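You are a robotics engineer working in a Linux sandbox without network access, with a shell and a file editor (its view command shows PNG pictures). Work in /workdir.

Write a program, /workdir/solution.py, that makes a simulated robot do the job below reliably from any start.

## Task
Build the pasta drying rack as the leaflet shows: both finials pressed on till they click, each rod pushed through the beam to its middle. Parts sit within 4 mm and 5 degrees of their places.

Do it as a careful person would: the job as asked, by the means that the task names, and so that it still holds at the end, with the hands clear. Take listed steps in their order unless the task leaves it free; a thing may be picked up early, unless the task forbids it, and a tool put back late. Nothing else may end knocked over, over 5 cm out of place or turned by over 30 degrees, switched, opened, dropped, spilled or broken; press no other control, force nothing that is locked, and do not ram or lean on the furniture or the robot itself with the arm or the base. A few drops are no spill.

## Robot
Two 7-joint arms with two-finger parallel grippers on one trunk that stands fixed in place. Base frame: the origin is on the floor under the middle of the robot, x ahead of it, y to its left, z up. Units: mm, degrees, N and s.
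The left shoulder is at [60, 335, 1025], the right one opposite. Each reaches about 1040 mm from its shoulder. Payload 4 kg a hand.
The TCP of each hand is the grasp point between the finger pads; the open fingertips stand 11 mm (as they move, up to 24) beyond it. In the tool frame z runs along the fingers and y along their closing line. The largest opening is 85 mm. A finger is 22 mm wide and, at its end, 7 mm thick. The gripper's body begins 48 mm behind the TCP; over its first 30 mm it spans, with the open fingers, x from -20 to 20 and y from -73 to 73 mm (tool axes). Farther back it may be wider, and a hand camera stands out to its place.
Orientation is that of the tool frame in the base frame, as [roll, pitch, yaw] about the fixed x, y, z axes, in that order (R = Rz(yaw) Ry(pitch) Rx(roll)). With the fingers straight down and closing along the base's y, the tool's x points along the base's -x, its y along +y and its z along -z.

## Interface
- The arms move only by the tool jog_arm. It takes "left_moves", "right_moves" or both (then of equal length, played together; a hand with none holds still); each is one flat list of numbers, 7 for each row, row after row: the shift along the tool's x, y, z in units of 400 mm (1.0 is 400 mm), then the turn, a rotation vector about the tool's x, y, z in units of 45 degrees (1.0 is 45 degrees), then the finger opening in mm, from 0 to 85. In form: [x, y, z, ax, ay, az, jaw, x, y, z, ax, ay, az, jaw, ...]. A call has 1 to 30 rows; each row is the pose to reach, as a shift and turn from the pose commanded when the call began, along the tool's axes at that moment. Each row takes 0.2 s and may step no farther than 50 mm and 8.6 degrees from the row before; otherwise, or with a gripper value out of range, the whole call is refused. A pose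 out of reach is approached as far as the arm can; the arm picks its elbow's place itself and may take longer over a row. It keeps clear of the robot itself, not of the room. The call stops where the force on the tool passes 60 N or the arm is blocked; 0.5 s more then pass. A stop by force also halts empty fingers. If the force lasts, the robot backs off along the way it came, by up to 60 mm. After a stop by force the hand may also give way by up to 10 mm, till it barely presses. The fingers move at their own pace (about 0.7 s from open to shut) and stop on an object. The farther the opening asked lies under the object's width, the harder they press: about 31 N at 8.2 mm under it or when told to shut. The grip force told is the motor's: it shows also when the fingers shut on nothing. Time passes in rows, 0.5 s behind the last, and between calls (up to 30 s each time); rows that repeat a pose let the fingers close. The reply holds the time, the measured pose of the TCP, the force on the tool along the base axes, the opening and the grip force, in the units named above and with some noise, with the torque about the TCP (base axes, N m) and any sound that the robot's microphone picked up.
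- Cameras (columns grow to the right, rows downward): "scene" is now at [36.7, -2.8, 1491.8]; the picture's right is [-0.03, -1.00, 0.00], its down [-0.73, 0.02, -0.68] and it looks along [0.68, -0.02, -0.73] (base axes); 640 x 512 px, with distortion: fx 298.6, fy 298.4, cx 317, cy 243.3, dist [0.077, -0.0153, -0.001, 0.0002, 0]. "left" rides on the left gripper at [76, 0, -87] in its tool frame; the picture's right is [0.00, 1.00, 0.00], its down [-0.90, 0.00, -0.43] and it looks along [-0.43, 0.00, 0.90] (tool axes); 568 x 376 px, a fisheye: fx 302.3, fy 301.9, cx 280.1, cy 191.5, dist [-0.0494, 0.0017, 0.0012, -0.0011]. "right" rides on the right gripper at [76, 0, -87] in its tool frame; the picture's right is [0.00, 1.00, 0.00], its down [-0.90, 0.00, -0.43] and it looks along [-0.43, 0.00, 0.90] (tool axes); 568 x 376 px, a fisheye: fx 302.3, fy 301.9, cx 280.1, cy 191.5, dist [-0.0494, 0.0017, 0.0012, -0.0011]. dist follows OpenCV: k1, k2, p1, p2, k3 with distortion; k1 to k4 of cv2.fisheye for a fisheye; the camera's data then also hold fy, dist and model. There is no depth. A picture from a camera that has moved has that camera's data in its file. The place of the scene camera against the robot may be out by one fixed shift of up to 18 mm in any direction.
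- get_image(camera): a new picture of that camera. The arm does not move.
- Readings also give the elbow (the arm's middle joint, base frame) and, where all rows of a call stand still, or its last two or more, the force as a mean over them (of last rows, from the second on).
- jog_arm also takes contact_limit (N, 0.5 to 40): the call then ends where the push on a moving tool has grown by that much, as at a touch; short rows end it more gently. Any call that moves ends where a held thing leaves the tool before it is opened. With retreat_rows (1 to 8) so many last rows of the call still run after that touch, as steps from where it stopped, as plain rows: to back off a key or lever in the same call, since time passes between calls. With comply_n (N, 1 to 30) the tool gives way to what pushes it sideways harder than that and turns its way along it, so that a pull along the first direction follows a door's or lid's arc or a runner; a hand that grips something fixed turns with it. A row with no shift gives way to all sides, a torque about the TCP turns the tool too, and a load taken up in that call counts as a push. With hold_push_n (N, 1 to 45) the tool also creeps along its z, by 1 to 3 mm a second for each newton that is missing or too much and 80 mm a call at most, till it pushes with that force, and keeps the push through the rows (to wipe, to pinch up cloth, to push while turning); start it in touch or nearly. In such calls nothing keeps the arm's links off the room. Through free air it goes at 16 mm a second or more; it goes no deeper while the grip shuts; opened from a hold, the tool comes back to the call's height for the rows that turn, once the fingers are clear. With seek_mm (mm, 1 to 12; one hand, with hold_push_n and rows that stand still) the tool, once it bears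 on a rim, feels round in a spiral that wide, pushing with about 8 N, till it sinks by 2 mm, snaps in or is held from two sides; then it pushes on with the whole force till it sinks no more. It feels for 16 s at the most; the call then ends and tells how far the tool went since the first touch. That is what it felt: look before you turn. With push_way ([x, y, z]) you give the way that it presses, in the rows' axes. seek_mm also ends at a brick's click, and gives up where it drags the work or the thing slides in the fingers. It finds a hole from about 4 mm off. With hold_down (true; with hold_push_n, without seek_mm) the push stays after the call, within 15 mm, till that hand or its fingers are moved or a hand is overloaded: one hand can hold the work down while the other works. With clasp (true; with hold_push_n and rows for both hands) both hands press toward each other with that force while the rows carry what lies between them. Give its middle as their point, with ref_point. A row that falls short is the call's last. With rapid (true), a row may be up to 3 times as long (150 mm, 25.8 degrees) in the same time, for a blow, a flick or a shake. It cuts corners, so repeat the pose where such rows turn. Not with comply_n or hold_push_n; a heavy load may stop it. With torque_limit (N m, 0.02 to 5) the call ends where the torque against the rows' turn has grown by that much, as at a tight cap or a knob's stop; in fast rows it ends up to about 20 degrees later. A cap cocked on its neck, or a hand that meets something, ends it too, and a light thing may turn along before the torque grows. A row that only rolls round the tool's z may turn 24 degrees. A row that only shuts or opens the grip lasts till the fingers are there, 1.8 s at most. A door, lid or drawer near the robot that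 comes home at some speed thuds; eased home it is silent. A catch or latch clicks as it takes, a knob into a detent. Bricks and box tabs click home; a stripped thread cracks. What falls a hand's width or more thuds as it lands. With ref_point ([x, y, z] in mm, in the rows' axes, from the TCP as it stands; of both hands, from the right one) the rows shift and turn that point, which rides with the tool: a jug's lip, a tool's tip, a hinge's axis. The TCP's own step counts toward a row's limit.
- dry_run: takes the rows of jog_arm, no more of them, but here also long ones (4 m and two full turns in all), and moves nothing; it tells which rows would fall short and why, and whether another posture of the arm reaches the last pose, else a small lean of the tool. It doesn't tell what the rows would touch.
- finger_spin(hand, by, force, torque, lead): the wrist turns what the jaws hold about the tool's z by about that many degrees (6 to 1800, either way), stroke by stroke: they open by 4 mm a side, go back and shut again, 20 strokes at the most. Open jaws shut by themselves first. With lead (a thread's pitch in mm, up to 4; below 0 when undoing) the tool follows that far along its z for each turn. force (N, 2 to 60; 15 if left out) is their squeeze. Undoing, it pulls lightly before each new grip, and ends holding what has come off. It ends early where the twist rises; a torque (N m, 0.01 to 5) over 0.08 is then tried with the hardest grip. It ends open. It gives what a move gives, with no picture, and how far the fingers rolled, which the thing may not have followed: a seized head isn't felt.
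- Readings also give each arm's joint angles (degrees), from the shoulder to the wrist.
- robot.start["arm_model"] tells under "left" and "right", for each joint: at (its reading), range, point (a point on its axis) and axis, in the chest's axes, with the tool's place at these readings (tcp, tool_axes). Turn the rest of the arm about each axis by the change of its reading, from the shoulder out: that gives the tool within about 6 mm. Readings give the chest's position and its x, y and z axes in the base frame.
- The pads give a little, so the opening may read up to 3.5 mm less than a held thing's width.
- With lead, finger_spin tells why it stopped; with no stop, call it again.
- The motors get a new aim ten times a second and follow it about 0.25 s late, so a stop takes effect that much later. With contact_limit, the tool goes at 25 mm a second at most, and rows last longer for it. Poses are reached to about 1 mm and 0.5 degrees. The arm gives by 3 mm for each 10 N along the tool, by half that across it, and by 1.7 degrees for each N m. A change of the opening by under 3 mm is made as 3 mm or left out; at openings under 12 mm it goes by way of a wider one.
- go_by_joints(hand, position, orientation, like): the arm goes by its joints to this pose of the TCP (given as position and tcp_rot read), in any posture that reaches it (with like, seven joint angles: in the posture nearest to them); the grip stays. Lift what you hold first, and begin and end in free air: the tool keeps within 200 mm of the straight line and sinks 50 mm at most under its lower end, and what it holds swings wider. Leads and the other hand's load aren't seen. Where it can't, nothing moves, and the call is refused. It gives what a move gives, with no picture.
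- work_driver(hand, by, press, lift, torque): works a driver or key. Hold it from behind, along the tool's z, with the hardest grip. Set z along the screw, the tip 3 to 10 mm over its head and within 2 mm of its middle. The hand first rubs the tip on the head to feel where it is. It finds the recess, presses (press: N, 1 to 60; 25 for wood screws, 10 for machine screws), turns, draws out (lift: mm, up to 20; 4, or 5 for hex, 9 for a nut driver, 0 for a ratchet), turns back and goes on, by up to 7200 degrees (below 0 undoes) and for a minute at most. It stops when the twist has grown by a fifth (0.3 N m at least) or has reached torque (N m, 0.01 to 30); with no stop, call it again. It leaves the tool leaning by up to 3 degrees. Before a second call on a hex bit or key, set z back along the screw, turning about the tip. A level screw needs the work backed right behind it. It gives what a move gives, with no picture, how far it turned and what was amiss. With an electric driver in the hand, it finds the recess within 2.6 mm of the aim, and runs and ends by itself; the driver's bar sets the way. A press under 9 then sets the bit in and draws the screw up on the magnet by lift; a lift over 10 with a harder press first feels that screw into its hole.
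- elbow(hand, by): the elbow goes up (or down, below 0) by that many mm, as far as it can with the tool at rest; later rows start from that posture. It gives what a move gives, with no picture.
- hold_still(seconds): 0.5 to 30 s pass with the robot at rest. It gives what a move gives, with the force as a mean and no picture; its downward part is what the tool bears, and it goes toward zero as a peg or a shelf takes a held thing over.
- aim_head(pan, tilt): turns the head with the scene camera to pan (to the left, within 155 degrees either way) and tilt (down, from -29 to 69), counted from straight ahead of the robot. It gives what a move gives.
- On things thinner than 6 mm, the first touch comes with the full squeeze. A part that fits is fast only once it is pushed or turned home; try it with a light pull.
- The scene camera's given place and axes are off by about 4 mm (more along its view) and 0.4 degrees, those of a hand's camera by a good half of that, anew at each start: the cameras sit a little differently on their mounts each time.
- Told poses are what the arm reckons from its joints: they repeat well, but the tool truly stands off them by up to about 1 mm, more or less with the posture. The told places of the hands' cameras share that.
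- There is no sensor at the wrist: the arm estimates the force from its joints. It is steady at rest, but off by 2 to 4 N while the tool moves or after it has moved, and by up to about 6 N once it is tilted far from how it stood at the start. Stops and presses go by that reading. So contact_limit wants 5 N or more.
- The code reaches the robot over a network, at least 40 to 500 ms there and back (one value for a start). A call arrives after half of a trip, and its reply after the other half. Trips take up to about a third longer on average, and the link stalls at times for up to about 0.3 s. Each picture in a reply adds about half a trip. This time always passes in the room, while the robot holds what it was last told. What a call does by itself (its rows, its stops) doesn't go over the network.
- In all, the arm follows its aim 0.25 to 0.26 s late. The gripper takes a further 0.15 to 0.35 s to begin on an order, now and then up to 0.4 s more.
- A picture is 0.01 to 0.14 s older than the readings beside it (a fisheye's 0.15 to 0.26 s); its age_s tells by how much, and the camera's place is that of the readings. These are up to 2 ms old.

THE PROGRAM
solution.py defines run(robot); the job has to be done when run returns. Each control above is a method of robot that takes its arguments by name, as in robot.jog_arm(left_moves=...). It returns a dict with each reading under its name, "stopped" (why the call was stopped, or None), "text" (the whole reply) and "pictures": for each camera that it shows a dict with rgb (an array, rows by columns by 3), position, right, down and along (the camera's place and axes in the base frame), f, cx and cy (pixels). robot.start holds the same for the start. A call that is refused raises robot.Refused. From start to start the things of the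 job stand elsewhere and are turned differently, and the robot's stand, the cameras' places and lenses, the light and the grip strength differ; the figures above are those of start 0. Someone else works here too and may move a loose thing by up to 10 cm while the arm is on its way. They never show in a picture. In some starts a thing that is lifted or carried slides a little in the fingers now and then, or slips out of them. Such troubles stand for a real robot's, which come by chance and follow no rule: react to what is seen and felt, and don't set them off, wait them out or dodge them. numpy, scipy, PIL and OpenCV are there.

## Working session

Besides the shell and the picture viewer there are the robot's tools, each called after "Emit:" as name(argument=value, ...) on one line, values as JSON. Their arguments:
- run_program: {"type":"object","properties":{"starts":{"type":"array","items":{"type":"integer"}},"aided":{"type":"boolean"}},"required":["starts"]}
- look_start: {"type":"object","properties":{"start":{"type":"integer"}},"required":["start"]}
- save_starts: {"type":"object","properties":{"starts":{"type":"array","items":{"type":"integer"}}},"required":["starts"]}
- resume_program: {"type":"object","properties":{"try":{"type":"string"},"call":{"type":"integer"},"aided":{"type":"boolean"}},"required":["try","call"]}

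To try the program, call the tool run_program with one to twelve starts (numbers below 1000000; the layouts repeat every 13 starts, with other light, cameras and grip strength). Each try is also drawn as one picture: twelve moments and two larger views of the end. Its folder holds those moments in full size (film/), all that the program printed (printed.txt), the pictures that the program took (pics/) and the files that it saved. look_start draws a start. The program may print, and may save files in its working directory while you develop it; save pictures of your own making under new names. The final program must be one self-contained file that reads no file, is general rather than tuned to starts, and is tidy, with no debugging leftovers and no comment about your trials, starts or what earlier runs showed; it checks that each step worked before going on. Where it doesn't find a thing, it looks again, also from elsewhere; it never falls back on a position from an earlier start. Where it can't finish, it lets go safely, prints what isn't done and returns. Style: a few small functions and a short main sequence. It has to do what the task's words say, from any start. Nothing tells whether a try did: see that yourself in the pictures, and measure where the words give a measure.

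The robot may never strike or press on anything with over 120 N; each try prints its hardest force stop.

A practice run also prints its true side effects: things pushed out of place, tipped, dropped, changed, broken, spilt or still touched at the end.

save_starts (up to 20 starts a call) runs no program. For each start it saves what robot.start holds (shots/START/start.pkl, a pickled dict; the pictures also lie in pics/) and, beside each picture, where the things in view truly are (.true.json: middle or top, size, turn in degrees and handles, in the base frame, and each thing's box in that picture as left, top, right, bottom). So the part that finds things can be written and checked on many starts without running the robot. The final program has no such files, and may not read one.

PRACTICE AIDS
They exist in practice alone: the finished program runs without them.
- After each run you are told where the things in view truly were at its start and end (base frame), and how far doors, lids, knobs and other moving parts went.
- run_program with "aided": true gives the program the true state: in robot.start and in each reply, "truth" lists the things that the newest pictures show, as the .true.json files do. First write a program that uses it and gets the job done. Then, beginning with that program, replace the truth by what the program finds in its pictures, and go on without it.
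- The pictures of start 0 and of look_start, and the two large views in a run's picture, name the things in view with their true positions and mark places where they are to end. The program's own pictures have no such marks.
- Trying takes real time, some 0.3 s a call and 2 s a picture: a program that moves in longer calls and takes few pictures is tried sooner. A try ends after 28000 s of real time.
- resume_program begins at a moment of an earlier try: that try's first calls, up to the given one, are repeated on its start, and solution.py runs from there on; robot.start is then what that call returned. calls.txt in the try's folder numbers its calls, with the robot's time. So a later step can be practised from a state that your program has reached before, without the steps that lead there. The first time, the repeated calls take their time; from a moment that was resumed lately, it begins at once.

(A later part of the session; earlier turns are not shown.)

```bash
cd /workdir; cat dev/parts.py; cat dev/vision.py
```

```text
# ---------------------------------------------------------------- shapes: convex solids, in each part's own frame

class Solid:
    """A convex body: its faces, and marks along its edges with the two faces that meet there."""

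    def __init__(self, corners, hides=True):
        hull, marks = ConvexHull(corners), []
        self.corners, self.hides, self.faces = hull.points, hides, np.unique(hull.equations.round(5), axis=0)
        for i, k in np.ndindex(hull.neighbors.shape):
            one, two = hull.equations[[i, hull.neighbors[i, k]], :3]
            if i < hull.neighbors[i, k] and one @ two < 0.9999:
                a, b = hull.points[np.delete(hull.simplices[i], k)]
                count = int(np.linalg.norm(b - a) / 4) + 1
                marks += [(a + (b - a) * (n + 0.5) / count, (b - a) / count, one, two) for n in range(count)]
        self.marks = np.array(marks)

    def covers(self, eye, points):
        """Which of the points this body hides from the eye."""
        start = self.faces[:, :3] @ eye + self.faces[:, 3] + 0.3
        change = (points - eye) @ self.faces[:, :3].T
        share = -start / np.where(change == 0, 1e-9, change)
        return np.where(change < 0, share, 0).max(1) < np.where(change >= 0, share, 1).min(1).clip(max=1)


def block(at, size, hides=True):
    return Solid(np.add(at, (np.array(list(np.ndindex(2, 2, 2))) - 0.5) * size), hides)


def lathe(at, axis, profile, hides=True):
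    """A turned body from pairs of (place along the axis, diameter)."""
    rings = [d / 2 * heading(angle) + h * Z for h, d in profile for angle in range(0, 360, 15)]
    return Solid(apply(frame(at, axis, Y), rings), hides)


@lru_cache
def fingers(opening):
    tip = 11 + 13 * np.sqrt(1 - min(opening / 86, 1) ** 2)
    return [block((0, side * (opening / 2 + np.mean(y)), tip + np.mean(z)), (2 * x, np.ptp(y), np.ptp(z))) for side in (1, -1)
            for x, y, z in ((11, (0, 7), (-40, 0)), (9, (7, 13), (-40, -6)), (16, (3, 24), (-62, -40)), (19, (14, 48), (-70, -44)))
            ] + [block((0, 0, -60), (42, 80, 28))]


PAD = ((11.9, 43.65, -25), (11.9, 43.65, 6.5), (7.4, 43.45, 12.8), (-7.6, 42.75, 11.2), (-10.6, 42.65, 8.2), (-10.6, 42.65, -26.5))
FINGERTIP = np.array([(11.3, 18.5), (7.4, 24), (-7.4, 24), (-11.3, 18.5)])
OPEN_PADS = SimpleNamespace(solids=[Solid([(x, side * (y + t), z) for x, y, z in PAD for t in (0, 0.02)]) for side in (1, -1)])


# ---------------------------------------------------------------- the parts of the rack
#
# lying: the pose in which it lies on the table, its length along x.  lead: the axis along which the hand leans.
# flips, turns: the turns that leave it the same, for taking it up and for seating it.
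# grips: (place along lead, lean of the hand, cost).  way, gap: how and from how far it goes into its seat.

SPAN, HOLES = 150.0, 33.0 * np.arange(3.5, -4, -1)
BASE = SimpleNamespace(
    name="base", size=(110, 350, 27), lying=pose((0, 0, 13.5), -90 * Z),
    solids=[block((0, 0, 1.2), (109.6, 350, 24.6))] + [block((0, y, 13.5), (19, 19, 0.02), False) for y in (SPAN, -SPAN)])
UPRIGHT = SimpleNamespace(
    name="upright", size=(28, 28, 215), lying=frame((0, 0, 14), -X, -Z), lead=-Z, way=-Z, gap=29, off=60,
    solids=[block((0, 0, -11.5), (27.9, 27.9, 150)), block((0, 0, -97), (18, 18, 21)),
            lathe((0, 0, 63.5), Z, ((0, 12), (41.5, 12), (44, 8)))],
    flips=[0 * Z], turns=[angle * Z for angle in (0, 90, -90)], grips=[(-15, 45, 0), (-15, 32, 15), (-20, 55, 15), (-35, 15, 50)])
BEAM = SimpleNamespace(
    name="beam", size=(28, 350, 30), lying=pose((0, 0, 15), 90 * Z), lead=-Y, way=-Z, gap=54, off=110,
    solids=[block((0, 0, 0), (28, 350, 30))] + [lathe((0, y, 0), X, ((-14, 12.6), (14, 12.6)), False) for y in HOLES]
    + [lathe((0, y, 0), Z, ((-15, 13), (15, 13)), False) for y in (SPAN, -SPAN)],
    flips=[0 * Z, 180 * Z], turns=[0 * Z, 180 * Z, 180 * X], grips=[(-10, 45, 0), (-10, 30, 15), (-10, 10, 30)])
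FINIAL = SimpleNamespace(
    name="finial", size=(28, 28, 28), lying=pose((0, 0, 14)), lead=X, way=-Z, gap=22, off=60,
    solids=[lathe((0, 0, 0), Z, ((-14, 27.6), (3.5, 27.8), (9.3, 24.6), (12.3, 15), (13.5, 2)))],
    flips=[angle * Z for angle in range(0, 360, 20)], turns=[angle * Z for angle in range(-80, 81, 20)],
    grips=[(0, 35, 0), (0, 48, 15), (0, 20, 20)])
ROD = SimpleNamespace(
    name="rod", size=(200, 12, 12), lying=pose((0, 0, 16)), lead=X, way=X, gap=124, off=60,
    solids=[lathe((0, 0, 0), X, ((-99.6, 9.5), (-98.1, 12), (98.1, 12), (99.6, 9.5)))],
    flips=[0 * Z, 180 * Z], turns=[angle * X for angle in (0, 15, -15, 30, -30)],
    grips=[(-72, 54, 0), (-72, 47, 15), (54, 45, 60), (55, 25, 60), (57, 8, 70)])
BEAM.tipped = SimpleNamespace(**vars(BEAM) | dict(lying=pose((0, 0, 14), 90 * Z) @ pose(turn=90 * Y), flips=[0 * X, 180 * X]))
FINIAL.tipped = SimpleNamespace(**vars(FINIAL) | dict(
    lying=UPRIGHT.lying, lead=-Z, flips=[0 * Z], grips=[(-10, 45, 0), (-10, 56, 15), (-12, 32, 15), (-6, 15, 40), (-3, 0, 60)]))
FALLEN = {"beam": [(BEAM.tipped, BEAM.tipped.lying)], "rod": [(ROD, pose(6 * Z))],
          "finial": [(FINIAL.tipped, pose(turn=yaw * Z) @ FINIAL.tipped.lying) for yaw in range(0, 360, 15)]}

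# The leaflet's steps in order, each with its seat in the base's frame (x away from the robot, y along the base).
STEPS = ([(UPRIGHT, pose((0, y, 100))) for y in (SPAN, -SPAN)] + [(BEAM, pose((0, 0, 178.5)))]
         + [(FINIAL, pose((0, y, 207.5))) for y in (SPAN, -SPAN)] + [(ROD, pose((0, y, 178.5))) for y in HOLES])


class Part:
    """A part and its pose.  lie: its kind, or that kind tipped over.  seat: its pose in the rack, once it is built in.
    fast: false while it has yet to be pressed till it clicks."""

    def __init__(self, kind, at, seat=None):
        self.kind, self.lie, self.pose, self.seat, self.fast = kind, kind, at, seat, True


# ---------------------------------------------------------------- pictures

CELL = 2.5
LYING, TURNED, ASKEW = (4, 4, 1, 0.2, 0.2, 2), (4, 4, 1, 0.2, 0.2, 6), (4, 4, 6, 5, 5, 3)


class View:
    """A picture with its camera, at a pose known better than told; `parts` lists what may hide things in it."""

    def __init__(self, picture, at=None, parts=()):
        self.rgb = cv2.GaussianBlur(picture["rgb"].astype(np.float32), (0, 0), 0.6)
        self.pose = frame(picture["position"], picture["along"], picture["right"]) if at is None else at
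        self.focal, self.middle = np.array([picture["f"], picture["fy"]]), np.array([picture["cx"], picture["cy"]])
        self.dist, self.fisheye, self.parts = picture["dist"], picture["model"] == "fisheye", parts

    def pixels(self, points):
        p, k = apply(inv(self.pose), points), self.dist
        radius = np.hypot(p[..., :1], p[..., 1:2]) + 1e-9
        angle, way = np.arctan2(radius, p[..., 2:]), p[..., :2] / radius
        if self.fisheye:
            flat = way * angle * np.polyval([*k[::-1], 1], angle ** 2)
        else:
            r, slant = np.tan(np.minimum(angle, 1.1)), np.array([k[3], k[2]])
            flat = way * r * np.polyval([k[4], k[1], k[0], 1], r * r) + r * r * (slant + 2 * way * (way @ slant)[..., None])
        return np.where(angle < 0.98, flat * self.focal + self.middle, -999)

    def colours(self, pixels):
        """Colours at these pixels; not a number outside the picture."""
        return cv2.remap(self.rgb, pixels.astype(np.float32), None, cv2.INTER_LINEAR, borderValue=(np.nan,) * 3)

    def tints(self, grid):
        """Redness, yellowness and brightness (as logarithms) at a grid of points."""
        red, green, blue = np.log(self.colours(self.pixels(grid)) + 8).transpose(2, 0, 1)
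        return np.array([red - green, green - blue, red])

    def outline(self, parts, move=np.eye(4)):
        """The visible edge marks of parts that are moved together: their places and their steps along the edge."""
        poses, points, steps = {part: part.pose for part in self.parts} | {part: move @ part.pose for part in parts}, [], []
        for part in parts:
            marks = np.concatenate([solid.marks for solid in part.kind.solids])
            facing = np.einsum("nij,nj->ni", marks[:, 2:], unit(apply(inv(poses[part]), self.pose[:3, 3]) - marks[:, 0]))
            sharp = np.einsum("ni,ni->n", marks[:, 2], marks[:, 3]) < 0.3
            marks = marks[(facing.prod(1) < 0) | (sharp & (facing.min(1) > 0.15))]
            points.append(apply(poses[part], marks[:, 0]))
            steps.append(marks[:, 1] @ poses[part][:3, :3].T)
        points, steps = np.vstack(points), np.vstack(steps)
        seen = np.isfinite(self.colours(self.pixels(points)[None])[0, :, 0])
        for part, T in poses.items():
            eye, local = apply(inv(T), self.pose[:3, 3]), apply(inv(T), points)
            for solid in part.kind.solids:
                if solid.hides:
                    seen &= ~solid.covers(eye, local)
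        return points[seen], steps[seen]

    def edges(self, points, steps, reach):
        """Edge strength along each mark's normal, in half pixels from -reach to reach; and the normals."""
        at = self.pixels(points)
        along = unit(self.pixels(points + 0.01 * steps) - at + 1e-9)
        normal = along[:, ::-1] * (1, -1)
        line = at[:, None] + np.arange(-reach - 0.5, reach + 1, 0.5)[:, None] * normal[:, None]
        colour = np.mean([self.colours(line + side * along[:, None]) for side in (-1.5, 0, 1.5)], 0)
        change = (colour[:, 2:] - colour[:, :-2]) @ np.array([(0.33, 3, 0), (0.33, -3, 1.5), (0.33, 0, -1.5)])
        return np.nan_to_num(np.linalg.norm(change, axis=-1)), normal

    def support(self, part, move):
        """How well the picture bears out a part so moved: its outline counts for it where an edge is, else against."""
        points, steps = self.outline([part], move)
        if not len(points):
            return 0.0
        strength = self.edges(points, steps, 1)[0].max(1)
        return (strength / (strength + 15) - 0.35) @ np.linalg.norm(self.pixels(points + steps) - self.pixels(points), axis=1).clip(0, 20)

    def fit(self, parts, slack, pivot=None):
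        """The small move of some parts by which their edges come to match the picture, and the share of them that do.

        slack: how far they may be off (mm and degrees) along and about the axes of pivot."""
        pivot = pose(parts[0].pose[:3, 3]) if pivot is None else pivot
        slack, change = np.array(slack, float), np.zeros(6)
        nudges = [pivot @ pose(*nudge.reshape(2, 3)) @ inv(pivot) for nudge in 0.01 * np.eye(6)]
        for turn, reach in enumerate((40, 12, 3, 3, 3, 3, 3, 3)):
            points, steps = self.outline(parts, pivot @ pose(*change.reshape(2, 3)) @ inv(pivot))
            if len(points) < 12:
                return np.eye(4), 0.0
            at, (strength, normal) = self.pixels(points), self.edges(points, steps, reach)
            slope = np.array([((self.pixels(apply(M, points)) - at) * normal).sum(1) for M in nudges]).T
            slope, prior = np.where(np.abs(slope) < 1, 100 * slope, 0), np.diag(slack ** -2)
            length = np.linalg.norm(self.pixels(points + 0.01 * steps) - at, axis=1).clip(0, 0.05) / 0.05
            worth = length * (slope @ inv(slope.T * length @ slope + prior) * slope).sum(1)
            worth = worth / worth.sum() + length / length.sum()
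            if turn < 2:
                change = best_vote(strength, slope, worth / 2, change, slack, slack / (1, 4)[turn])
                continue
            offset, height = nearest_peak(strength)
            weight = length * height / (height + 12) / (1 + (offset / max(3 / turn, 0.5)) ** 2) ** 2
            change = change + np.linalg.solve(slope.T * weight @ slope + prior, slope.T * weight @ offset - prior @ change)
        return pivot @ pose(*change.reshape(2, 3)) @ inv(pivot), np.average((np.abs(offset) < 1.2) & (height > 6), weights=worth)


def best_vote(strength, slope, weight, change, slack, spread):
    """Search the changes of a pose, coarse to fine, for the one that puts most marks on an edge."""
    votes, middle = strength / (strength + 15), strength.shape[1] // 2
    trials = change + RNG.normal(0, spread, (2500, 6)) * (np.arange(2500) > 0)[:, None]
    for blur in (5, 3, 2, 1):
        soft = ndimage.gaussian_filter1d(ndimage.maximum_filter1d(votes, blur, axis=1), blur, axis=1)
        index = (middle + 0.5 + 2 * (trials - change) @ slope.T).clip(0, 2 * middle).astype(int)
        score = soft[np.arange(len(soft)), index] @ weight - 0.004 * ((trials / slack) ** 2).sum(1)
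        best, spread = trials[np.argsort(-score)[:30]], spread / 2.5
        trials = np.vstack([best, np.repeat(best, 30, 0) + RNG.normal(0, spread / 2, (900, 6))])
    return best[0]


def nearest_peak(strength):
    """Offset in pixels and height of the edge that each mark most likely belongs to."""
    before, here, after = strength[:, :-2], strength[:, 1:-1], strength[:, 2:]
    offset = (np.arange(here.shape[1]) - here.shape[1] // 2 + (after - before) / (2 * np.maximum(2 * here - before - after, 1e-6))) / 2
    height = here * (here > before) * (here >= after) * (before * after > 0)
    pick = np.arange(len(here)), (height / (1 + offset ** 2 / 2)).argmax(1)
    return np.where(height[pick] > 0, offset[pick], 9), height[pick]


def grid(xs, ys, z):
    return np.stack(np.meshgrid(xs, ys, [z], indexing="ij"), -1)[:, :, 0]


def find_table(views):
    """The frame of the green table: at its front right corner, x across it and y along it."""
    plane, points = grid(np.arange(-400, 1600, 5), np.arange(-1000, 1600, 5), TABLE_Z), []
    for view in views:
        red, yellow, _ = ndimage.gaussian_filter(view.tints(plane), (0, 1, 1))
        patches, _ = ndimage.label(ndimage.binary_opening((yellow - red > 0.24) & (red < 0), iterations=2))
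        points += list(plane[(patches > 0) & (np.bincount(patches.ravel())[patches] > 300)])
    if len(points) < 8000:
        return None
    points = np.array(points)
    yaw = min(np.arange(-80, 80, 0.25), key=lambda angle: np.ptp(points @ heading(angle)))
    local = apply(pose(turn=-yaw * Z), points)
    return pose(turn=yaw * Z) @ pose(local.min(0) * (1, 1, 0)) if abs(np.ptp(local[:, 0]) - 715) < 40 else None


def colour_map(views, plane, red):
    """How much like a red finial, or else like light wood, each point of a plane looks, over all the views."""
    total, weight = 0, 1e-6
    for view in views:
        tints = view.tints(plane)
        green = (tints[0] < np.nanpercentile(tints[0], 30)) & (tints[2] > np.nanpercentile(tints[2], 25))
        redness, yellow, bright = np.nan_to_num(tints - np.median(tints[:, green], 1)[:, None, None], nan=-1)
        likeness = ((redness - yellow - 0.35) / 0.25).clip(0, 1)
        if not red:
            likeness = np.minimum.reduce([(redness - 0.12) / 0.14, yellow / 0.1, (bright + 0.15) / 0.35, 1 - likeness]).clip(0, 1)
        seen = (bright > -0.8) * (400 / np.linalg.norm(plane - view.pose[:3, 3], axis=-1)) ** 4
        total, weight = total + seen * likeness, weight + seen
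    return (total / weight).astype(np.float32)


def footprint(kind, T, shape):
    """A part at pose T as seen from above, on a map with cells of CELL mm."""
    image = np.zeros(shape, np.uint8)
    for solid in kind.solids:
        cv2.fillConvexPoly(image, cv2.convexHull((apply(T, solid.corners)[:, 1::-1] * 16 / CELL).astype(np.int32)), 1, shift=4)
    return image > 0


def refine(view, part, enough):
    """Fit a loose part to a picture, and unless enough of its edges match, also as it may have fallen; gives their share."""
    ground = frame((*part.pose[:2, 3], TABLE_Z), Z, part.pose[:3, :3] @ part.lie.lying[0, :3])
    guesses = [(0, part.lie, part.pose, LYING), (0, part.kind, ground @ part.kind.lying, LYING), (0.1, part.lie, part.pose, ASKEW)]
    guesses += [(0.05, lie, ground @ T, TURNED) for lie, T in FALLEN.get(part.kind.name, [])]
    best = 0, part.lie, part.pose
    for doubt, lie, part.pose, slack in guesses:
        if best[0] < enough - doubt:
            move, share = view.fit([part], slack)
            best = max(best, (share - doubt, lie, move @ part.pose), key=lambda fit: fit[0])
    share, part.lie, part.pose = best
    return share


def search(views, table, kind, count, known):
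    """Up to count parts of a kind that lie on the table, apart from the known ones."""
    plane = apply(table, grid(np.arange(0, 600, CELL), np.arange(0, 1250, CELL), TABLE_Z + kind.lying[2, 3] + min(kind.size) / 4))
    image, found = colour_map(views, plane, kind is FINIAL), []
    for part in known:
        if part.pose[2, 3] < TABLE_Z + 40:
            image[ndimage.binary_dilation(footprint(part.kind, inv(table) @ part.pose, image.shape), iterations=2)] = 0
    half, yaws, scores = int(max(kind.size) / 2 / CELL) + 10, range(0, 360 if kind is UPRIGHT else 180, 3), []
    for yaw in yaws:
        inside = footprint(kind, pose((half * CELL, half * CELL, 0), yaw * Z) @ kind.lying, (2 * half + 1,) * 2)
        ring = np.abs(ndimage.distance_transform_edt(~inside) - 4) < 2.1
        scores.append(cv2.filter2D(image, -1, inside / inside.sum() - ring / ring.sum(), borderType=cv2.BORDER_CONSTANT))
    score, best = np.max(scores, 0), np.argmax(scores, 0)
    for _ in range(count + 5):
        cell = np.unravel_index(score.argmax(), score.shape)
        if len(found) == count or score[cell] < 0.35:
            break
        part = Part(kind, table @ pose((cell[0] * CELL, cell[1] * CELL, TABLE_Z), yaws[best[cell]] * Z) @ kind.lying)
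        score[ndimage.binary_dilation(footprint(kind, inv(table) @ part.pose, image.shape), iterations=5)] = 0
        view = max(views, key=lambda view: len(view.outline([part])[0]) / np.linalg.norm((view.pose - part.pose)[:3, 3]))
        if refine(view, part, 0.8) > 0.7 and len(view.outline([part])[0]) > max(kind.size) / 4:
            found.append(part)
    return found
```

```bash
cd /workdir; cat dev/job.py
```

```text
# ---------------------------------------------------------------- the workplace

BRANCHES = (((-399, 52, 1355), (-219, 199, 1267)), ((-345, 36, 1422), (-134, 152, 1455)), ((-345, 36, 1422), (-209, 103, 1626)),
            ((-304, 2, 968), (-132, 120, 935)), ((-304, 2, 968), (-82, 15, 1030)), ((-345, 36, 1422), (-519, -43, 1100)))
SURVEY = (((230, 910), (230, 590), (230, 270)), ((110, 750), (110, 430), (380, 430), (380, 750)), ((230, 1100), (230, 100)))


def furniture(table):
    """Boxes to keep out of: the table, the wall, the leaflets, other people's things, the plant and the robot's head."""
    zones = ((pose((357, 1300, 640)), (715, 2600, 200)), (pose((800, 1000, 1300)), (300, 3000, 1200)),
             (pose((405, 1450, 740), 20 * Y) @ pose((150, 0, 140)), (300, 2300, 300)), (pose((357, 1900, 800)), (715, 1400, 140)))
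    return ([box(table @ T, size) for T, size in zones] + [stick(*apply(table, ends), 50) for ends in BRANCHES]
            + [box(pose((-30, 0, 1200)), (140, 140, 900)), box(pose((0, 0, 1530)), (260, 260, 200))])


def cheapest(options, price, usual=25):
    """Of (cost so far, ...) options, the one for which that cost and price(...) come to the least; with its plan."""
    best = np.inf, None
    for cost, *option in sorted(options, key=lambda option: option[0]):
        if cost + usual < best[0]:
            more, plan = price(*option)
            best = min(best, (cost + more, plan), key=lambda pair: pair[0])
    return best


class Cell:
    """The robot and what it knows of the table: the loose parts, and the built ones from the base on."""

    def __init__(self, robot):
        self.robot, self.loose, self.built, self.setbacks = robot, [], [], 0
        self.arms = left, right = Arm(robot, "left"), Arm(robot, "right")
        left.other, right.other, left.stand, right.stand = right, left, left.q, right.q
        self.table = self.locate_table()
        self.fixed = furniture(self.table)
        for arm in self.arms:
            self.calibrate(arm, robot.start["pictures"][arm.side])
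            arm.home = arm.stand = self.resting_posture(arm)

    def locate_table(self):
        views, (pan, tilt) = [View(self.robot.start["pictures"]["scene"])], self.robot.start["head pan, tilt"]
        for turn in (-25, 25, -50):
            self.robot.aim_head(pan=pan + turn, tilt=45)
            self.robot.hold_still(seconds=0.5)
            views.append(View(self.robot.get_image(camera="scene")["pictures"]["scene"]))
            table = find_table(views)
            if table is not None:
                return table
        raise Trouble("the table is not in sight")

    def calibrate(self, arm, picture):
        """Find the pose of the hand's camera in the tool frame, from the open finger pads in its picture."""
        view = View(picture)
        move, share = view.fit([Part(OPEN_PADS, arm.pose)], (3, 3, 3, 0.1, 0.1, 0.1), arm.pose)
        arm.camera = inv(move @ arm.pose if share > 0.6 else arm.pose) @ view.pose

    def boxes(self, *but):
        return self.fixed + [box(part.pose, part.kind.size) for part in self.loose + self.built if part not in but]

    def opening(self, T, kind, *but):
        """The opening that leaves the fingers at T most room between a part and its neighbours; and a cost if that is little."""
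        def room(play):
            marks = np.concatenate([solid.marks[::2, 0] for solid in fingers(min(kind.size) + 2 * play)])
            return min(play, distance(apply(T, marks), self.boxes(*but)[len(self.fixed):]).min()) + 0.1 * play

        most, play = max((room(play), play) for play in (3, 4, 6, 8))
        return min(kind.size) + 2 * play, np.inf if most < 1.8 else 8 * max(4.4 - most, 0)

    def reach(self, arm, poses, onward=None):
        cost, q = arm.posture(poses, self.boxes(), onward)
        return cost, SimpleNamespace(arm=arm, q=q, poses=poses)

    def travel(self, arm, q):
        """Bring an arm to a posture, once the other one is out of its way."""
        boxes = self.boxes() + [box(self.table @ pose((357, 1300, 740)), (715, 2600, 70))]
        if np.abs(arm.other.q - arm.other.stand).max() > 15:
            arm.other.travel(arm.other.stand, boxes)
        arm.travel(q, boxes)

    def resting_posture(self, arm):
        """A posture near the arm's own, with the hand on its own side and away from the work."""
        work, options = apply(self.table, (300, 590, 1030)), []
        for shift in grid(range(-300, 201, 100), range(-300, 301, 100), 0).reshape(-1, 3):
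            at = arm.pose[:3, 3] * (1, 1, 0) + shift + 1030 * Z
            cost = 0.3 * max(540 - np.linalg.norm(at - work), 0) + 0.15 * max(380 - at[1] * np.sign(arm.points[1, 1]), 0)
            options.append((cost + 0.1 * np.linalg.norm(shift), arm, [frame(at, -Z, arm.pose[:3, 0])]))
        plan = cheapest(options, self.reach)[1]
        return plan.q if plan else arm.q

    def look(self, arm):
        arm.read(self.robot.hold_still(seconds=0.5), arm.aim)
        hands = [Part(SimpleNamespace(solids=fingers(round(float(a.width)))), a.pose) for a in self.arms]
        held = [a.part for a in self.arms if a.part]
        picture = self.robot.get_image(camera=arm.side)["pictures"][arm.side]
        return View(picture, arm.pose @ arm.camera, hands + held + self.loose + self.built)

    def face(self, spot, arms, yaw=0, lean=0):
        """Bring a hand's camera to bear on a spot, from about this way; gives the arm, if any gets there."""
        options = [(abs(turn) / 3 + abs(tilt - lean) + 0.05 * np.linalg.norm(spot[:3, 3] - arm.points[1]), arm,
                    [spot @ pose(turn=(yaw + turn) * Z) @ pose(turn=-tilt * Y) @ frame((-70, 0, 310), -Z, -X)])
                   for arm in arms for turn in (0, 20, -20, 40, -40, 60, -60) for tilt in (0, 15, 30, 45)]
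        plan = cheapest(options, self.reach)[1]
        if plan:
            self.travel(plan.arm, plan.q)
            if not plan.arm.part and plan.arm.jaw < 85:
                plan.arm.move(jaw=85)
            return plan.arm

    def place_rack(self, T):
        """Note that the base is at T; the built parts go with it."""
        self.rack = T
        for part in self.built:
            part.pose = T @ part.seat

    def survey(self):
        """Look over the table, from more places if need be, until the base and every loose part are found."""
        views, used = [], self.built + [arm.part for arm in self.arms if arm.part]
        for spots in SURVEY:
            self.loose, missing = [], 0
            for spot in spots:
                arm = self.face(self.table @ pose((*spot, TABLE_Z + 30)), self.arms)
                views += [self.look(arm)] if arm else []
            for base in search(views, self.table, BASE, 1, [])[:1]:
                self.built = self.built or [Part(BASE, base.pose, np.eye(4))]
                self.place_rack(base.pose @ pose(turn=180 * Z * (base.pose[:3, 0] @ self.table[:3, 0] < 0)))
            for kind in (BEAM, UPRIGHT, FINIAL, ROD):
                count = sum(step[0] is kind for step in STEPS) - sum(part.kind is kind for part in used)
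                found = search(views, self.table, kind, count, self.loose + self.built)
                self.loose, missing = self.loose + found, missing + count - len(found)
            if self.built and not missing:
                break
        if not self.built:
            raise Trouble("the base is not in sight")


# ---------------------------------------------------------------- choosing part, hand and grip

ROD_STARTED = 95.0
ROLLS = (0, 12, -12, 24, -24)


def taking(at, kind, grip):
    """Tool poses for a grip on a part that lies at this pose: arriving, hovering, gripping and lifted."""
    lead, up = at[:3, :3] @ kind.lead, at[:3, :3] @ kind.lying[2, :3]
    T = frame(at[:3, 3] + grip[0] * lead + 13.5 * up, -up, lead) @ pose(turn=grip[1] * Y)
    lowest = apply(T, [(x, side * (min(kind.size) / 2 + 11), z) for x, z in FINGERTIP for side in (1, -1)])[:, 2].min()
    T = pose(max(TABLE_Z + 2 - lowest, 0) * up) @ T
    return [pose(50 * up) @ T @ pose(-50 * Z), pose(38 * up) @ T, T, pose(90 * Z) @ T]


def short_of_home(kind, held):
    """How far before its seat a grip has to leave a part: a rod held by its front can only be started."""
    return ROD_STARTED if kind is ROD and inv(held)[0, 3] > 0 else 0


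def seating(kind, held, seat):
    """Tool poses for seating a held part: standing off, before the seat, home, and drawn back."""
    before, home = (seat @ pose(-short * kind.way) @ inv(held) for short in (kind.gap, short_of_home(kind, held)))
    return [before @ pose(-kind.off * Z), before, home, home @ pose(-110 * Z)]


def plan_seating(cell, arm, kind, held, seat):
    def price(turn):
        poses = seating(kind, held, cell.rack @ seat @ pose(turn=turn))
        cost, plan = cell.reach(arm, poses)
        plan.seat = seat @ pose(turn=turn)
        return cost + (cost < np.inf and cell.opening(poses[2], kind)[1]), plan

    return cheapest([(np.linalg.norm(turn) % 180 / 4, turn) for turn in kind.turns], price)


def plan_taking(cell, kind, seat):
    """The best way to take up a part for a seat.  What lies in the rack's way goes first, else the leftmost;
    after setbacks the choice is varied."""
    onward, options = {}, []

    def price(arm, part, at, grip):
        poses = taking(at, part.lie, grip)
        held = inv(poses[2]) @ at
        key = arm, grip, held[:3, :3].round().tobytes()
        if key not in onward:
            onward[key] = plan_carrying(cell, arm, part, held, seat)
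        if not onward[key][1]:
            return np.inf, None
        cost, plan = cell.reach(arm, poses, onward[key][1].q)
        plan.part, plan.at, plan.grip = part, at, grip
        return cost + onward[key][0] + (cost < np.inf and cell.opening(poses[2], kind, part)[1]), plan

    for part in (part for part in cell.loose if part.kind is kind):
        y = apply(inv(cell.rack), part.pose[:3, 3])[1]
        rank = -0.2 * y - 200 * (kind is ROD and abs(y) < 210)
        options += [(rank + grip[2] + 2 * abs(roll) + RNG.uniform(0, 30 * cell.setbacks), arm, part,
                     part.pose @ pose(turn=flip) @ pose(turn=roll * X), grip) for arm in cell.arms
                    for flip in part.lie.flips for roll in ROLLS[:5 if kind is ROD else 1] for grip in part.lie.grips]
    return cheapest(options, price, 65)[1]


def cross_grip(giver):
    """The pose, in the beam's frame, of the hand that takes it from the giver: across it, on its top and bottom."""
    side = np.sign(giver.points[1, 1])
    return frame((-4 * side, -45, 0), side * X, Y)


def plan_offer(cell, giver, held):
    """The best way to hold the beam out between the hands, rolled so that both come at it from above."""
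    roll = pose(turn=45 * Y * np.sign(giver.points[1, 1]))

    def price(at):
        cost, plan = cell.reach(giver, [at @ inv(held), at @ inv(held) @ pose(-90 * Z)])
        return cost + cell.reach(giver.other, [at @ cross_grip(giver) @ pose(-back * Z) for back in (120, 0)])[0], plan

    return cheapest([(abs(y) / 5 + abs(yaw - 90), pose((x, y, z), yaw * Z) @ roll)
                     for x in (560, 640) for y in (0, 80, -80) for z in (950, 1050) for yaw in (90, 110, 70)], price, 60)


def plan_carrying(cell, arm, part, held, seat):
    """What it costs to seat a part so held, and the plan for where it goes first; the beam may change hands on the way."""
    cost, plan = plan_seating(cell, arm, part.kind, held, seat)
    if part.lie is BEAM and not plan:
        cost, plan = plan_offer(cell, arm, held)
        cost += 150 + plan_seating(cell, arm.other, BEAM, inv(cross_grip(arm)), seat)[0]
    return cost, plan
```

```bash
cd /workdir; cat dev/act.py
```

```text
# ---------------------------------------------------------------- checking by sight

def sight(view, parts, slacks, pivot=None, least=0.55):
    """The move by which parts come to match a picture.  Of several slacks, a later one has to match clearly better."""
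    fits = [view.fit(parts, slack, pivot) for slack in slacks]
    move, share = fits[np.argmax([share - 0.05 * number for number, (_, share) in enumerate(fits)])]
    if share < least:
        raise Trouble(f"the {parts[0].kind.name} is not where it should be")
    return move


def sight_rack(cell, view):
    """Take the rack's pose from a picture, by all its parts but the rods."""
    cell.place_rack(frame((*cell.rack[:2, 3], TABLE_Z + BASE.lying[2, 3]), Z, cell.rack[:3, 0]))
    parts = [part for part in cell.built if part.kind is not ROD]
    cell.place_rack(sight(view, parts, [(2, 2, 1.2, 0.2, 0.2, 0.6), (6, 6, 1.5, 0.3, 0.3, 2)]) @ cell.rack)


def sight_held(view, arm, eye):
    """Take from a picture how the part sits in the fingers; it may have slid between them."""
    slacks = [(1, 0.4, 1, 0.3, 0.5, 0.3), (7, 0.5, 7, 0.5, 8, 0.5)] if eye is arm else [(3, 3, 3, 1, 1, 1), (8, 3, 8, 1, 5, 1)]
    part = arm.part
    part.pose = sight(view, [part], slacks[part.kind is ROD:], arm.pose, 0.45) @ part.pose
    arm.held = inv(arm.pose) @ part.pose


def middle_for(rod):
    return pose((0, HOLES[np.abs(HOLES - rod.seat[1, 3]).argmin()], 178.5))


def sight_rod(cell, view, rod):
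    """Find a rod in its hole: first its slant, then where its ends match.  A long end sinks by the hole's play."""
    x = rod.seat[0, 3]
    hole = cell.rack @ middle_for(rod) @ pose(turn=np.degrees(0.92 / np.clip(112.5 - abs(x), 12, 28)) * np.sign(x) * (abs(x) > 14) * Y)
    rod.pose = hole @ pose(x * X)
    rod.pose = sight(view, [rod], [(0.1, 0.5, 0.3, 0.1, 0.2, 1.5)], hole, 0.5) @ rod.pose
    rod.pose = max((pose(shift * rod.pose[:3, 0]) for shift in range(-25, 26)), key=partial(view.support, rod)) @ rod.pose
    rod.pose = sight(view, [rod], [(3, 0.5, 0.3, 0.1, 0.2, 0.5)], hole, 0.5) @ rod.pose
    rod.seat = inv(cell.rack) @ rod.pose


def sight_seated(cell, view, part):
    """How a part sits in the rack, by a picture in which the rack was just sighted."""
    if part.kind is ROD:
        sight_rod(cell, view, part)
        return part.seat
    return inv(cell.rack) @ sight(view, [part], [(3, 3, 3, 1, 1, 1)], least=0.5) @ part.pose


def overlook(cell, y):
    """Bring a hand's camera over the rods' near ends, where they stand out against the table; gives that arm."""
    options = [(abs(lean - 30) * (1 + (lean > 30)) + abs(yaw) / 2 + abs(side) / 4 + RNG.uniform(0, 30 * cell.setbacks), arm,
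                [cell.rack @ frame((-100, y + side, 178.5), -Z, heading(yaw)) @ pose(turn=lean * Y) @ pose((23, 0, -134))])
               for arm in cell.arms for lean in (30, 20, 38, 46) for yaw in (0, 20, -20) for side in (0, 50, -50)]
    plan = cheapest(options, cell.reach)[1]
    if not plan:
        raise Trouble("the rack cannot be brought into view")
    cell.travel(plan.arm, plan.q)
    return plan.arm


# ---------------------------------------------------------------- taking, handing over and putting down

def grip_part(cell, plan):
    """Come over a part, make sure of its place, and shut the fingers on it; false if it lies otherwise than planned for."""
    arm, part, poses, lie = plan.arm, plan.part, plan.poses, plan.part.lie
    cell.travel(arm, plan.q)
    arm.exits = [poses[0]]
    for _ in range(3):
        arm.go(poses[1], jaw=cell.opening(poses[2], part.kind, part)[0])
        view, before = cell.look(arm), poses[2]
        if part in cell.built:
            sight_rack(cell, view)
            sight_rod(cell, view, part)
        elif refine(view, part, 0.98) < 0.6:
            raise Trouble(f"the {part.kind.name} is not where it was")
        poses = taking(part.pose, part.lie, plan.grip)
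        shift, turn = apart(before, poses[2])
        if part.lie is not lie or turn > 15:
            arm.back_out()
            return False
        if shift < 6:
            break
    arm.go(poses[1])
    arm.exits = [poses[3]]
    arm.move(poses[2], step=6, contact_limit=10)
    high = arm.pose[2, 3] - poses[2][2, 3]
    if high > 7:
        raise Trouble(f"the fingers cannot get down to the {part.kind.name}")
    arm.grasp(part, pose(high * Z) @ poses[2])
    return True


def fetch(cell, kind, seat):
    """Take up a loose part for a seat; gives the arm that holds it."""
    for _ in range(4):
        plan = plan_taking(cell, kind, seat)
        if not plan:
            break
        plan.part.pose = plan.at
        if grip_part(cell, plan):
            plan.part.origin = plan.part.pose
            cell.loose.remove(plan.part)
            plan.arm.back_out()
            return plan.arm
    raise Trouble(f"no {kind.name} lies within reach")


def hand_over(cell, giver):
    """Pass the beam to the other hand, which can then carry it out ahead of itself."""
    taker, beam, offer = giver.other, giver.part, plan_offer(cell, giver, giver.held)[1]
    if not offer:
        raise Trouble("the beam cannot change hands")
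    cell.travel(giver, offer.q)
    giver.stand = giver.q
    plan = cell.reach(taker, [beam.pose @ cross_grip(giver) @ pose(-back * Z) for back in (120, 0)])[1]
    if plan.q is None:
        raise Trouble("the beam cannot change hands")
    cell.travel(taker, plan.q)
    taker.exits = [plan.poses[0]]
    for back in (120, 60):
        taker.go(beam.pose @ cross_grip(giver) @ pose(-back * Z), jaw=60)
        sight_held(cell.look(taker), giver, taker)
    home = beam.pose @ cross_grip(giver)
    taker.go(home, step=10, contact_limit=10)
    taker.grasp(beam, home)
    taker.exits, giver.stand, beam.lie = [], giver.home, BEAM.tipped
    giver.release(50)
    giver.go(giver.pose @ pose(-90 * Z))
    return taker


def put_down(cell, arm):
    """Lay the held part back where it was taken from, if need be on its side."""
    part = arm.part
    homes = [part.origin @ pose(turn=turn * Y) @ inv(arm.held) for turn in ((0, 90, -90) if part.kind is BEAM else (0,))]
    plan = cheapest([(0, arm, [pose(90 * Z) @ T, T]) for T in homes if T[2, 2] < -0.3], cell.reach)[1]
    if not plan:
        raise Trouble(f"there is no place to put the {part.kind.name} down")
    cell.travel(arm, plan.q)
    arm.move(pose(20 * Z) @ plan.poses[1])
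    arm.move(plan.poses[1], step=4, contact_limit=8)
    arm.release(cell.opening(arm.pose, part.kind)[0])
    cell.loose.append(part)
    arm.move(plan.poses[0])


# ---------------------------------------------------------------- seating

PROBES = ((0, 0), (0, 0), (1.5, 0), (-1.5, 0), (3, 0), (-3, 0), (0, 1.5), (0, -1.5), (2, 2), (-2, -2), (2, -2), (-2, 2))


def aim(cell, arm, seat, short):
    """The tool pose that has the held part so far short of a seat."""
    return cell.rack @ seat @ pose(-short * arm.part.kind.way) @ inv(arm.held)


def way_left(cell, arm, seat):
    return -(inv(cell.rack @ seat) @ arm.part.pose)[:3, 3] @ arm.part.kind.way


def line_up(cell, arm, eye, seat):
    """Bring the held part squarely before its seat, seeing both in one picture."""
    kind = arm.part.kind
    for _ in range(3):
        arm.go(aim(cell, arm, seat, kind.gap), step=15)
        view = cell.look(eye)
        sight_rack(cell, view)
        sight_held(view, arm, eye)
        shift, turn = apart(aim(cell, arm, seat, kind.gap), arm.pose)
        if shift < 2.5 and turn < 1.5:
            break
    arm.go(aim(cell, arm, seat, kind.gap - 5), step=10)


def press(arm, home, rim, click):
    """Press down toward a tool pose till it is reached, or else till it clicks, and ease off; gives the height left.
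    It is no use pressing on where the tool is held up higher than rim, or slides on past its home."""
    free, arm.clicked = arm.force[2], False
    arm.move(pose(-2 * Z) @ home, step=4, contact_limit=10)
    for _ in range(20):
        left, aimed = arm.pose[2, 3] - home[2, 3], arm.aim[2, 3] - home[2, 3]
        if not (-2.5 if click else 2) < left < rim or arm.clicked or arm.force[2] - free > (28 if left < 8 else 12) or left - aimed > 30:
            break
        arm.move(pose((aimed - 4) * Z) @ home, step=4, rest=2)
    arm.move(pose(left * Z) @ home, step=8)
    return left


def lower(cell, arm, seat):
    """Press the held part down onto its seat; false if it meets the rim or jams."""
    return press(arm, aim(cell, arm, seat, 0), arm.part.kind.gap - 14, arm.part.kind is FINIAL) < 8


def start_rod(cell, arm, seat):
    """Put the held rod's tip into its hole; false if it makes the beam lean instead."""
    arm.move(aim(cell, arm, seat, 104), step=4, contact_limit=6)
    top = [part for part in cell.built if part.kind is BEAM or part.kind is FINIAL]
    lean = sight(cell.look(arm), top, [(1, 1, 1, 0.2, 2, 0.5)], cell.rack, 0.45)
    left = way_left(cell, arm, inv(cell.rack) @ lean @ cell.rack @ seat)
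    return left < 108.5 and arm.move(aim(cell, arm, seat, ROD_STARTED), step=4, contact_limit=6)


def slide_rod(cell, arm, seat, short):
    """Slide the held rod in its hole till it is so far short of its middle.  It goes a little nose down:
    the beam leans that way under the drag, and would lock on a level rod."""
    left = way_left(cell, arm, seat)
    tilted = pose(seat[:3, 3] + 0.6 * Z, 2 * np.sign(left - short) * Y) @ pose(-seat[:3, 3]) @ seat
    arm.move(aim(cell, arm, tilted, left))
    arm.move(aim(cell, arm, tilted, short), step=4, contact_limit=6)
    arm.move(aim(cell, arm, seat, way_left(cell, arm, seat)))


def leave(cell, arm, part, seat=None):
    """Let go of a part that is in the rack, and draw back."""
    part.seat, arm.exits = inv(cell.rack) @ part.pose if seat is None else seat, [arm.pose @ pose(-110 * Z)]
    arm.release(cell.opening(arm.pose, part.kind)[0])
    cell.built.append(part)
    cell.place_rack(cell.rack)
    arm.back_out()


def insert(cell, arm, seat):
    """Carry the held part to its seat and put it in; gives the part, and the arm whose camera has it in view."""
    part, kind, eye = arm.part, arm.part.kind, arm
    plan = plan_seating(cell, arm, kind, arm.held, seat)[1]
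    if not plan and part.lie is BEAM:
        return insert(cell, hand_over(cell, arm), seat)
    if not plan:
        raise Trouble(f"the {kind.name} cannot be seated with this grip")
    cell.travel(arm, plan.q)
    arm.go(plan.poses[0])
    if kind is BEAM:
        arm.stand = arm.q
        eye = cell.face(cell.rack @ pose(170 * Z), [arm.other], -45 * np.sign(arm.other.points[1, 1]), 30) or arm
        arm.stand = arm.home
    view = cell.look(eye)
    sight_rack(cell, view)
    sight_held(view, arm, eye)
    arm.exits, side = plan.poses[:1], inv(arm.held)[:3, 1]
    for along, across in PROBES:
        probe = plan.seat @ pose(along * np.cross(side, kind.way) + across * side)
        line_up(cell, arm, eye, probe)
        arm.exits.append(aim(cell, arm, probe, kind.gap))
        if (start_rod if kind is ROD else lower)(cell, arm, probe):
            break
        arm.move(arm.exits.pop(), step=10)
    else:
        raise Trouble(f"the {kind.name} does not go in")
    part.fast = kind is not FINIAL
    if kind is ROD and not short_of_home(kind, arm.held):
        slide_rod(cell, arm, probe, 1)
    leave(cell, arm, part, None if kind is ROD else plan.seat)
    part.fast = part.fast or arm.clicked
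    return part, eye


# ---------------------------------------------------------------- setting right what is in the rack

def shift_rod(cell, eye, rod):
    """Take a rod that is in the beam by its near end, and slide it to just short of its middle; gives the arm that did."""
    seat, short = middle_for(rod), 10 if rod.seat[0, 3] > 0 else 1

    def price(arm, grip):
        poses = taking(rod.pose, ROD, grip)
        home = cell.rack @ seat @ pose(-short * X) @ inv(rod.pose) @ poses[2]
        cost, plan = cell.reach(arm, poses[:3] + [home, home @ pose(-110 * Z)])
        plan.part, plan.grip = rod, grip
        return cost, plan

    plan = cheapest([(abs(lean - 40) + 60 * (arm is not eye), arm, (-75, lean))
                     for arm in cell.arms for lean in (40, 25, 10, -5)], price)[1]
    if not plan or not grip_part(cell, plan):
        raise Trouble("the rod's end is out of reach")
    cell.built.remove(rod)
    try:
        slide_rod(cell, plan.arm, seat, short)
    finally:
        leave(cell, plan.arm, rod)
    return plan.arm


def point_at(cell, eye, ways):
    """Bring the shut fingers of a hand up to the rack; gives the arm and the pose it is to push to.

    ways: each a cost, and the tool's poses in the rack's frame before and after the push."""
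    def price(arm, before, after):
        cost, plan = cell.reach(arm, [cell.rack @ T for T in (before @ pose(-100 * Z), before, after)])
        return cost, (plan, before, after)

    choice = cheapest([(cost + 60 * (arm is not eye), arm, *poses) for arm in cell.arms for cost, *poses in ways], price)[1]
    if not choice:
        raise Trouble("the rack is out of reach")
    (plan, before, after), arm = choice, choice[0].arm
    cell.travel(arm, plan.q)
    arm.go(plan.poses[0], jaw=0, rest=4)
    sight_rack(cell, cell.look(arm))
    arm.exits = [plan.poses[0], cell.rack @ before]
    arm.go(cell.rack @ before, step=20)
    return arm, cell.rack @ after


def nudge_rod(cell, eye, rod):
    """Push a rod the last bit by its end: hanging free, it does not drag the beam along.  Gives the arm that did."""
    ends, ways = (apply(rod.seat, -110 * X), apply(middle_for(rod), -102.7 * X)), []
    for lean in (35, 47, 20, 5):
        x, z = FINGERTIP[(FINGERTIP @ heading(lean)[:2]).argmax()]
        ways.append((abs(lean - 35), *(frame(end, -Z, X) @ pose(turn=lean * Y) @ pose((-x, 0, -z)) for end in ends)))
    arm, goal = point_at(cell, eye, ways)
    arm.move(goal, step=3, contact_limit=6)
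    rod.seat = middle_for(rod)
    arm.back_out()
    return arm


def press_home(cell, eye, part):
    """Press on a part's top with the shut fingers till it clicks, or bears as much as that can take; gives the arm."""
    top = part.seat[:3, 3] + (part.kind.size[2] / 2 - 3) * Z
    tips = [(lean + abs(yaw) / 10, frame(top, -Z, heading(yaw)) @ pose(turn=lean * Y) @ pose(-24 * Z))
            for lean in (0, 15, 30) for yaw in (0, 45, -45)]
    arm, goal = point_at(cell, eye, [(cost, pose(28 * Z) @ T, T) for cost, T in tips])
    part.fast = -2.5 < press(arm, goal, 20, True) < 20 or arm.clicked
    arm.back_out()
    return arm


def set_right(cell, eye, part):
    mend = press_home if part.kind is not ROD else nudge_rod if -20 < part.seat[0, 3] < 0 else shift_rod
    return mend(cell, eye, part)


# ---------------------------------------------------------------- the job

def build_in(cell, kind, seat):
    """One step of the leaflet, taken up from wherever it stands, and checked; rods are centred exactly afterwards."""
    part = next((part for part in cell.built if part.kind is kind and abs(part.seat[1, 3] - seat[1, 3]) < 12), None)
    if part:
        eye = overlook(cell, seat[1, 3] / 2)
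    else:
        part, eye = insert(cell, next((arm for arm in cell.arms if arm.part), None) or fetch(cell, kind, seat), seat)
    for _ in range(5):
        view = cell.look(eye)
        sight_rack(cell, view)
        if apart(sight_seated(cell, view, part), seat)[0] < (20 if kind is ROD else 3.5) and part.fast:
            return
        eye = set_right(cell, eye, part)
    raise Trouble(f"the {kind.name} does not sit right")


def finish(cell):
    """Look the rack over from above; centre the rods, and press the finials again if one was heard to come off."""
    for _ in range(6):
        eye = overlook(cell, 0)
        view = cell.look(eye)
        sight_rack(cell, view)
        if any(arm.popped for arm in cell.arms):
            eye.popped = eye.other.popped = False
            for part in cell.built:
                part.fast = part.kind is not FINIAL
        faults = [part for part in cell.built if not part.fast or part.kind is ROD and abs(sight_seated(cell, view, part)[0, 3]) > 2.4]
        if not faults:
            return
        for part in faults:
            eye = set_right(cell, eye, part)
    raise Trouble("the rods do not come to their middles")


def withdraw(cell, put_back):
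    """Back both hands out of the work; if asked, they also lay back what they hold."""
    for arm in cell.arms:
        arm.stand = arm.home
        arm.back_out()
    for arm in cell.arms:
        if arm.part and put_back:
            put_down(cell, arm)


def insist(cell, work, *details):
    """Do a piece of work; after a trouble look over the table anew and try again, every second time with a new grip."""
    for cell.setbacks in range(7):
        try:
            if cell.setbacks:
                withdraw(cell, cell.setbacks % 2 == 0)
                cell.survey()
            return work(cell, *details)
        except (Trouble, cell.robot.Refused) as trouble:
            print("Trouble:", last := trouble)
    raise Trouble(last)


def clear_hands(cell):
    """Let go safely and take both hands away from the rack."""
    for work in [partial(withdraw, cell, True)] + [partial(cell.travel, arm, arm.home) for arm in cell.arms]:
        with suppress(Trouble, cell.robot.Refused):
            work()


def run(robot):
    cell = None
    todo = [("finding the parts", Cell.survey), *((kind.name, build_in, kind, seat) for kind, seat in STEPS), ("centring", finish)]
    try:
        cell = Cell(robot)
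        while todo:
            insist(cell, *todo[0][1:])
            todo.pop(0)
    except (Trouble, robot.Refused) as trouble:
        print("Stopped:", trouble)
    if cell:
        clear_hands(cell)
    print("Not done: " + ", ".join(step[0] for step in todo) if todo else "The rack is built.")
```

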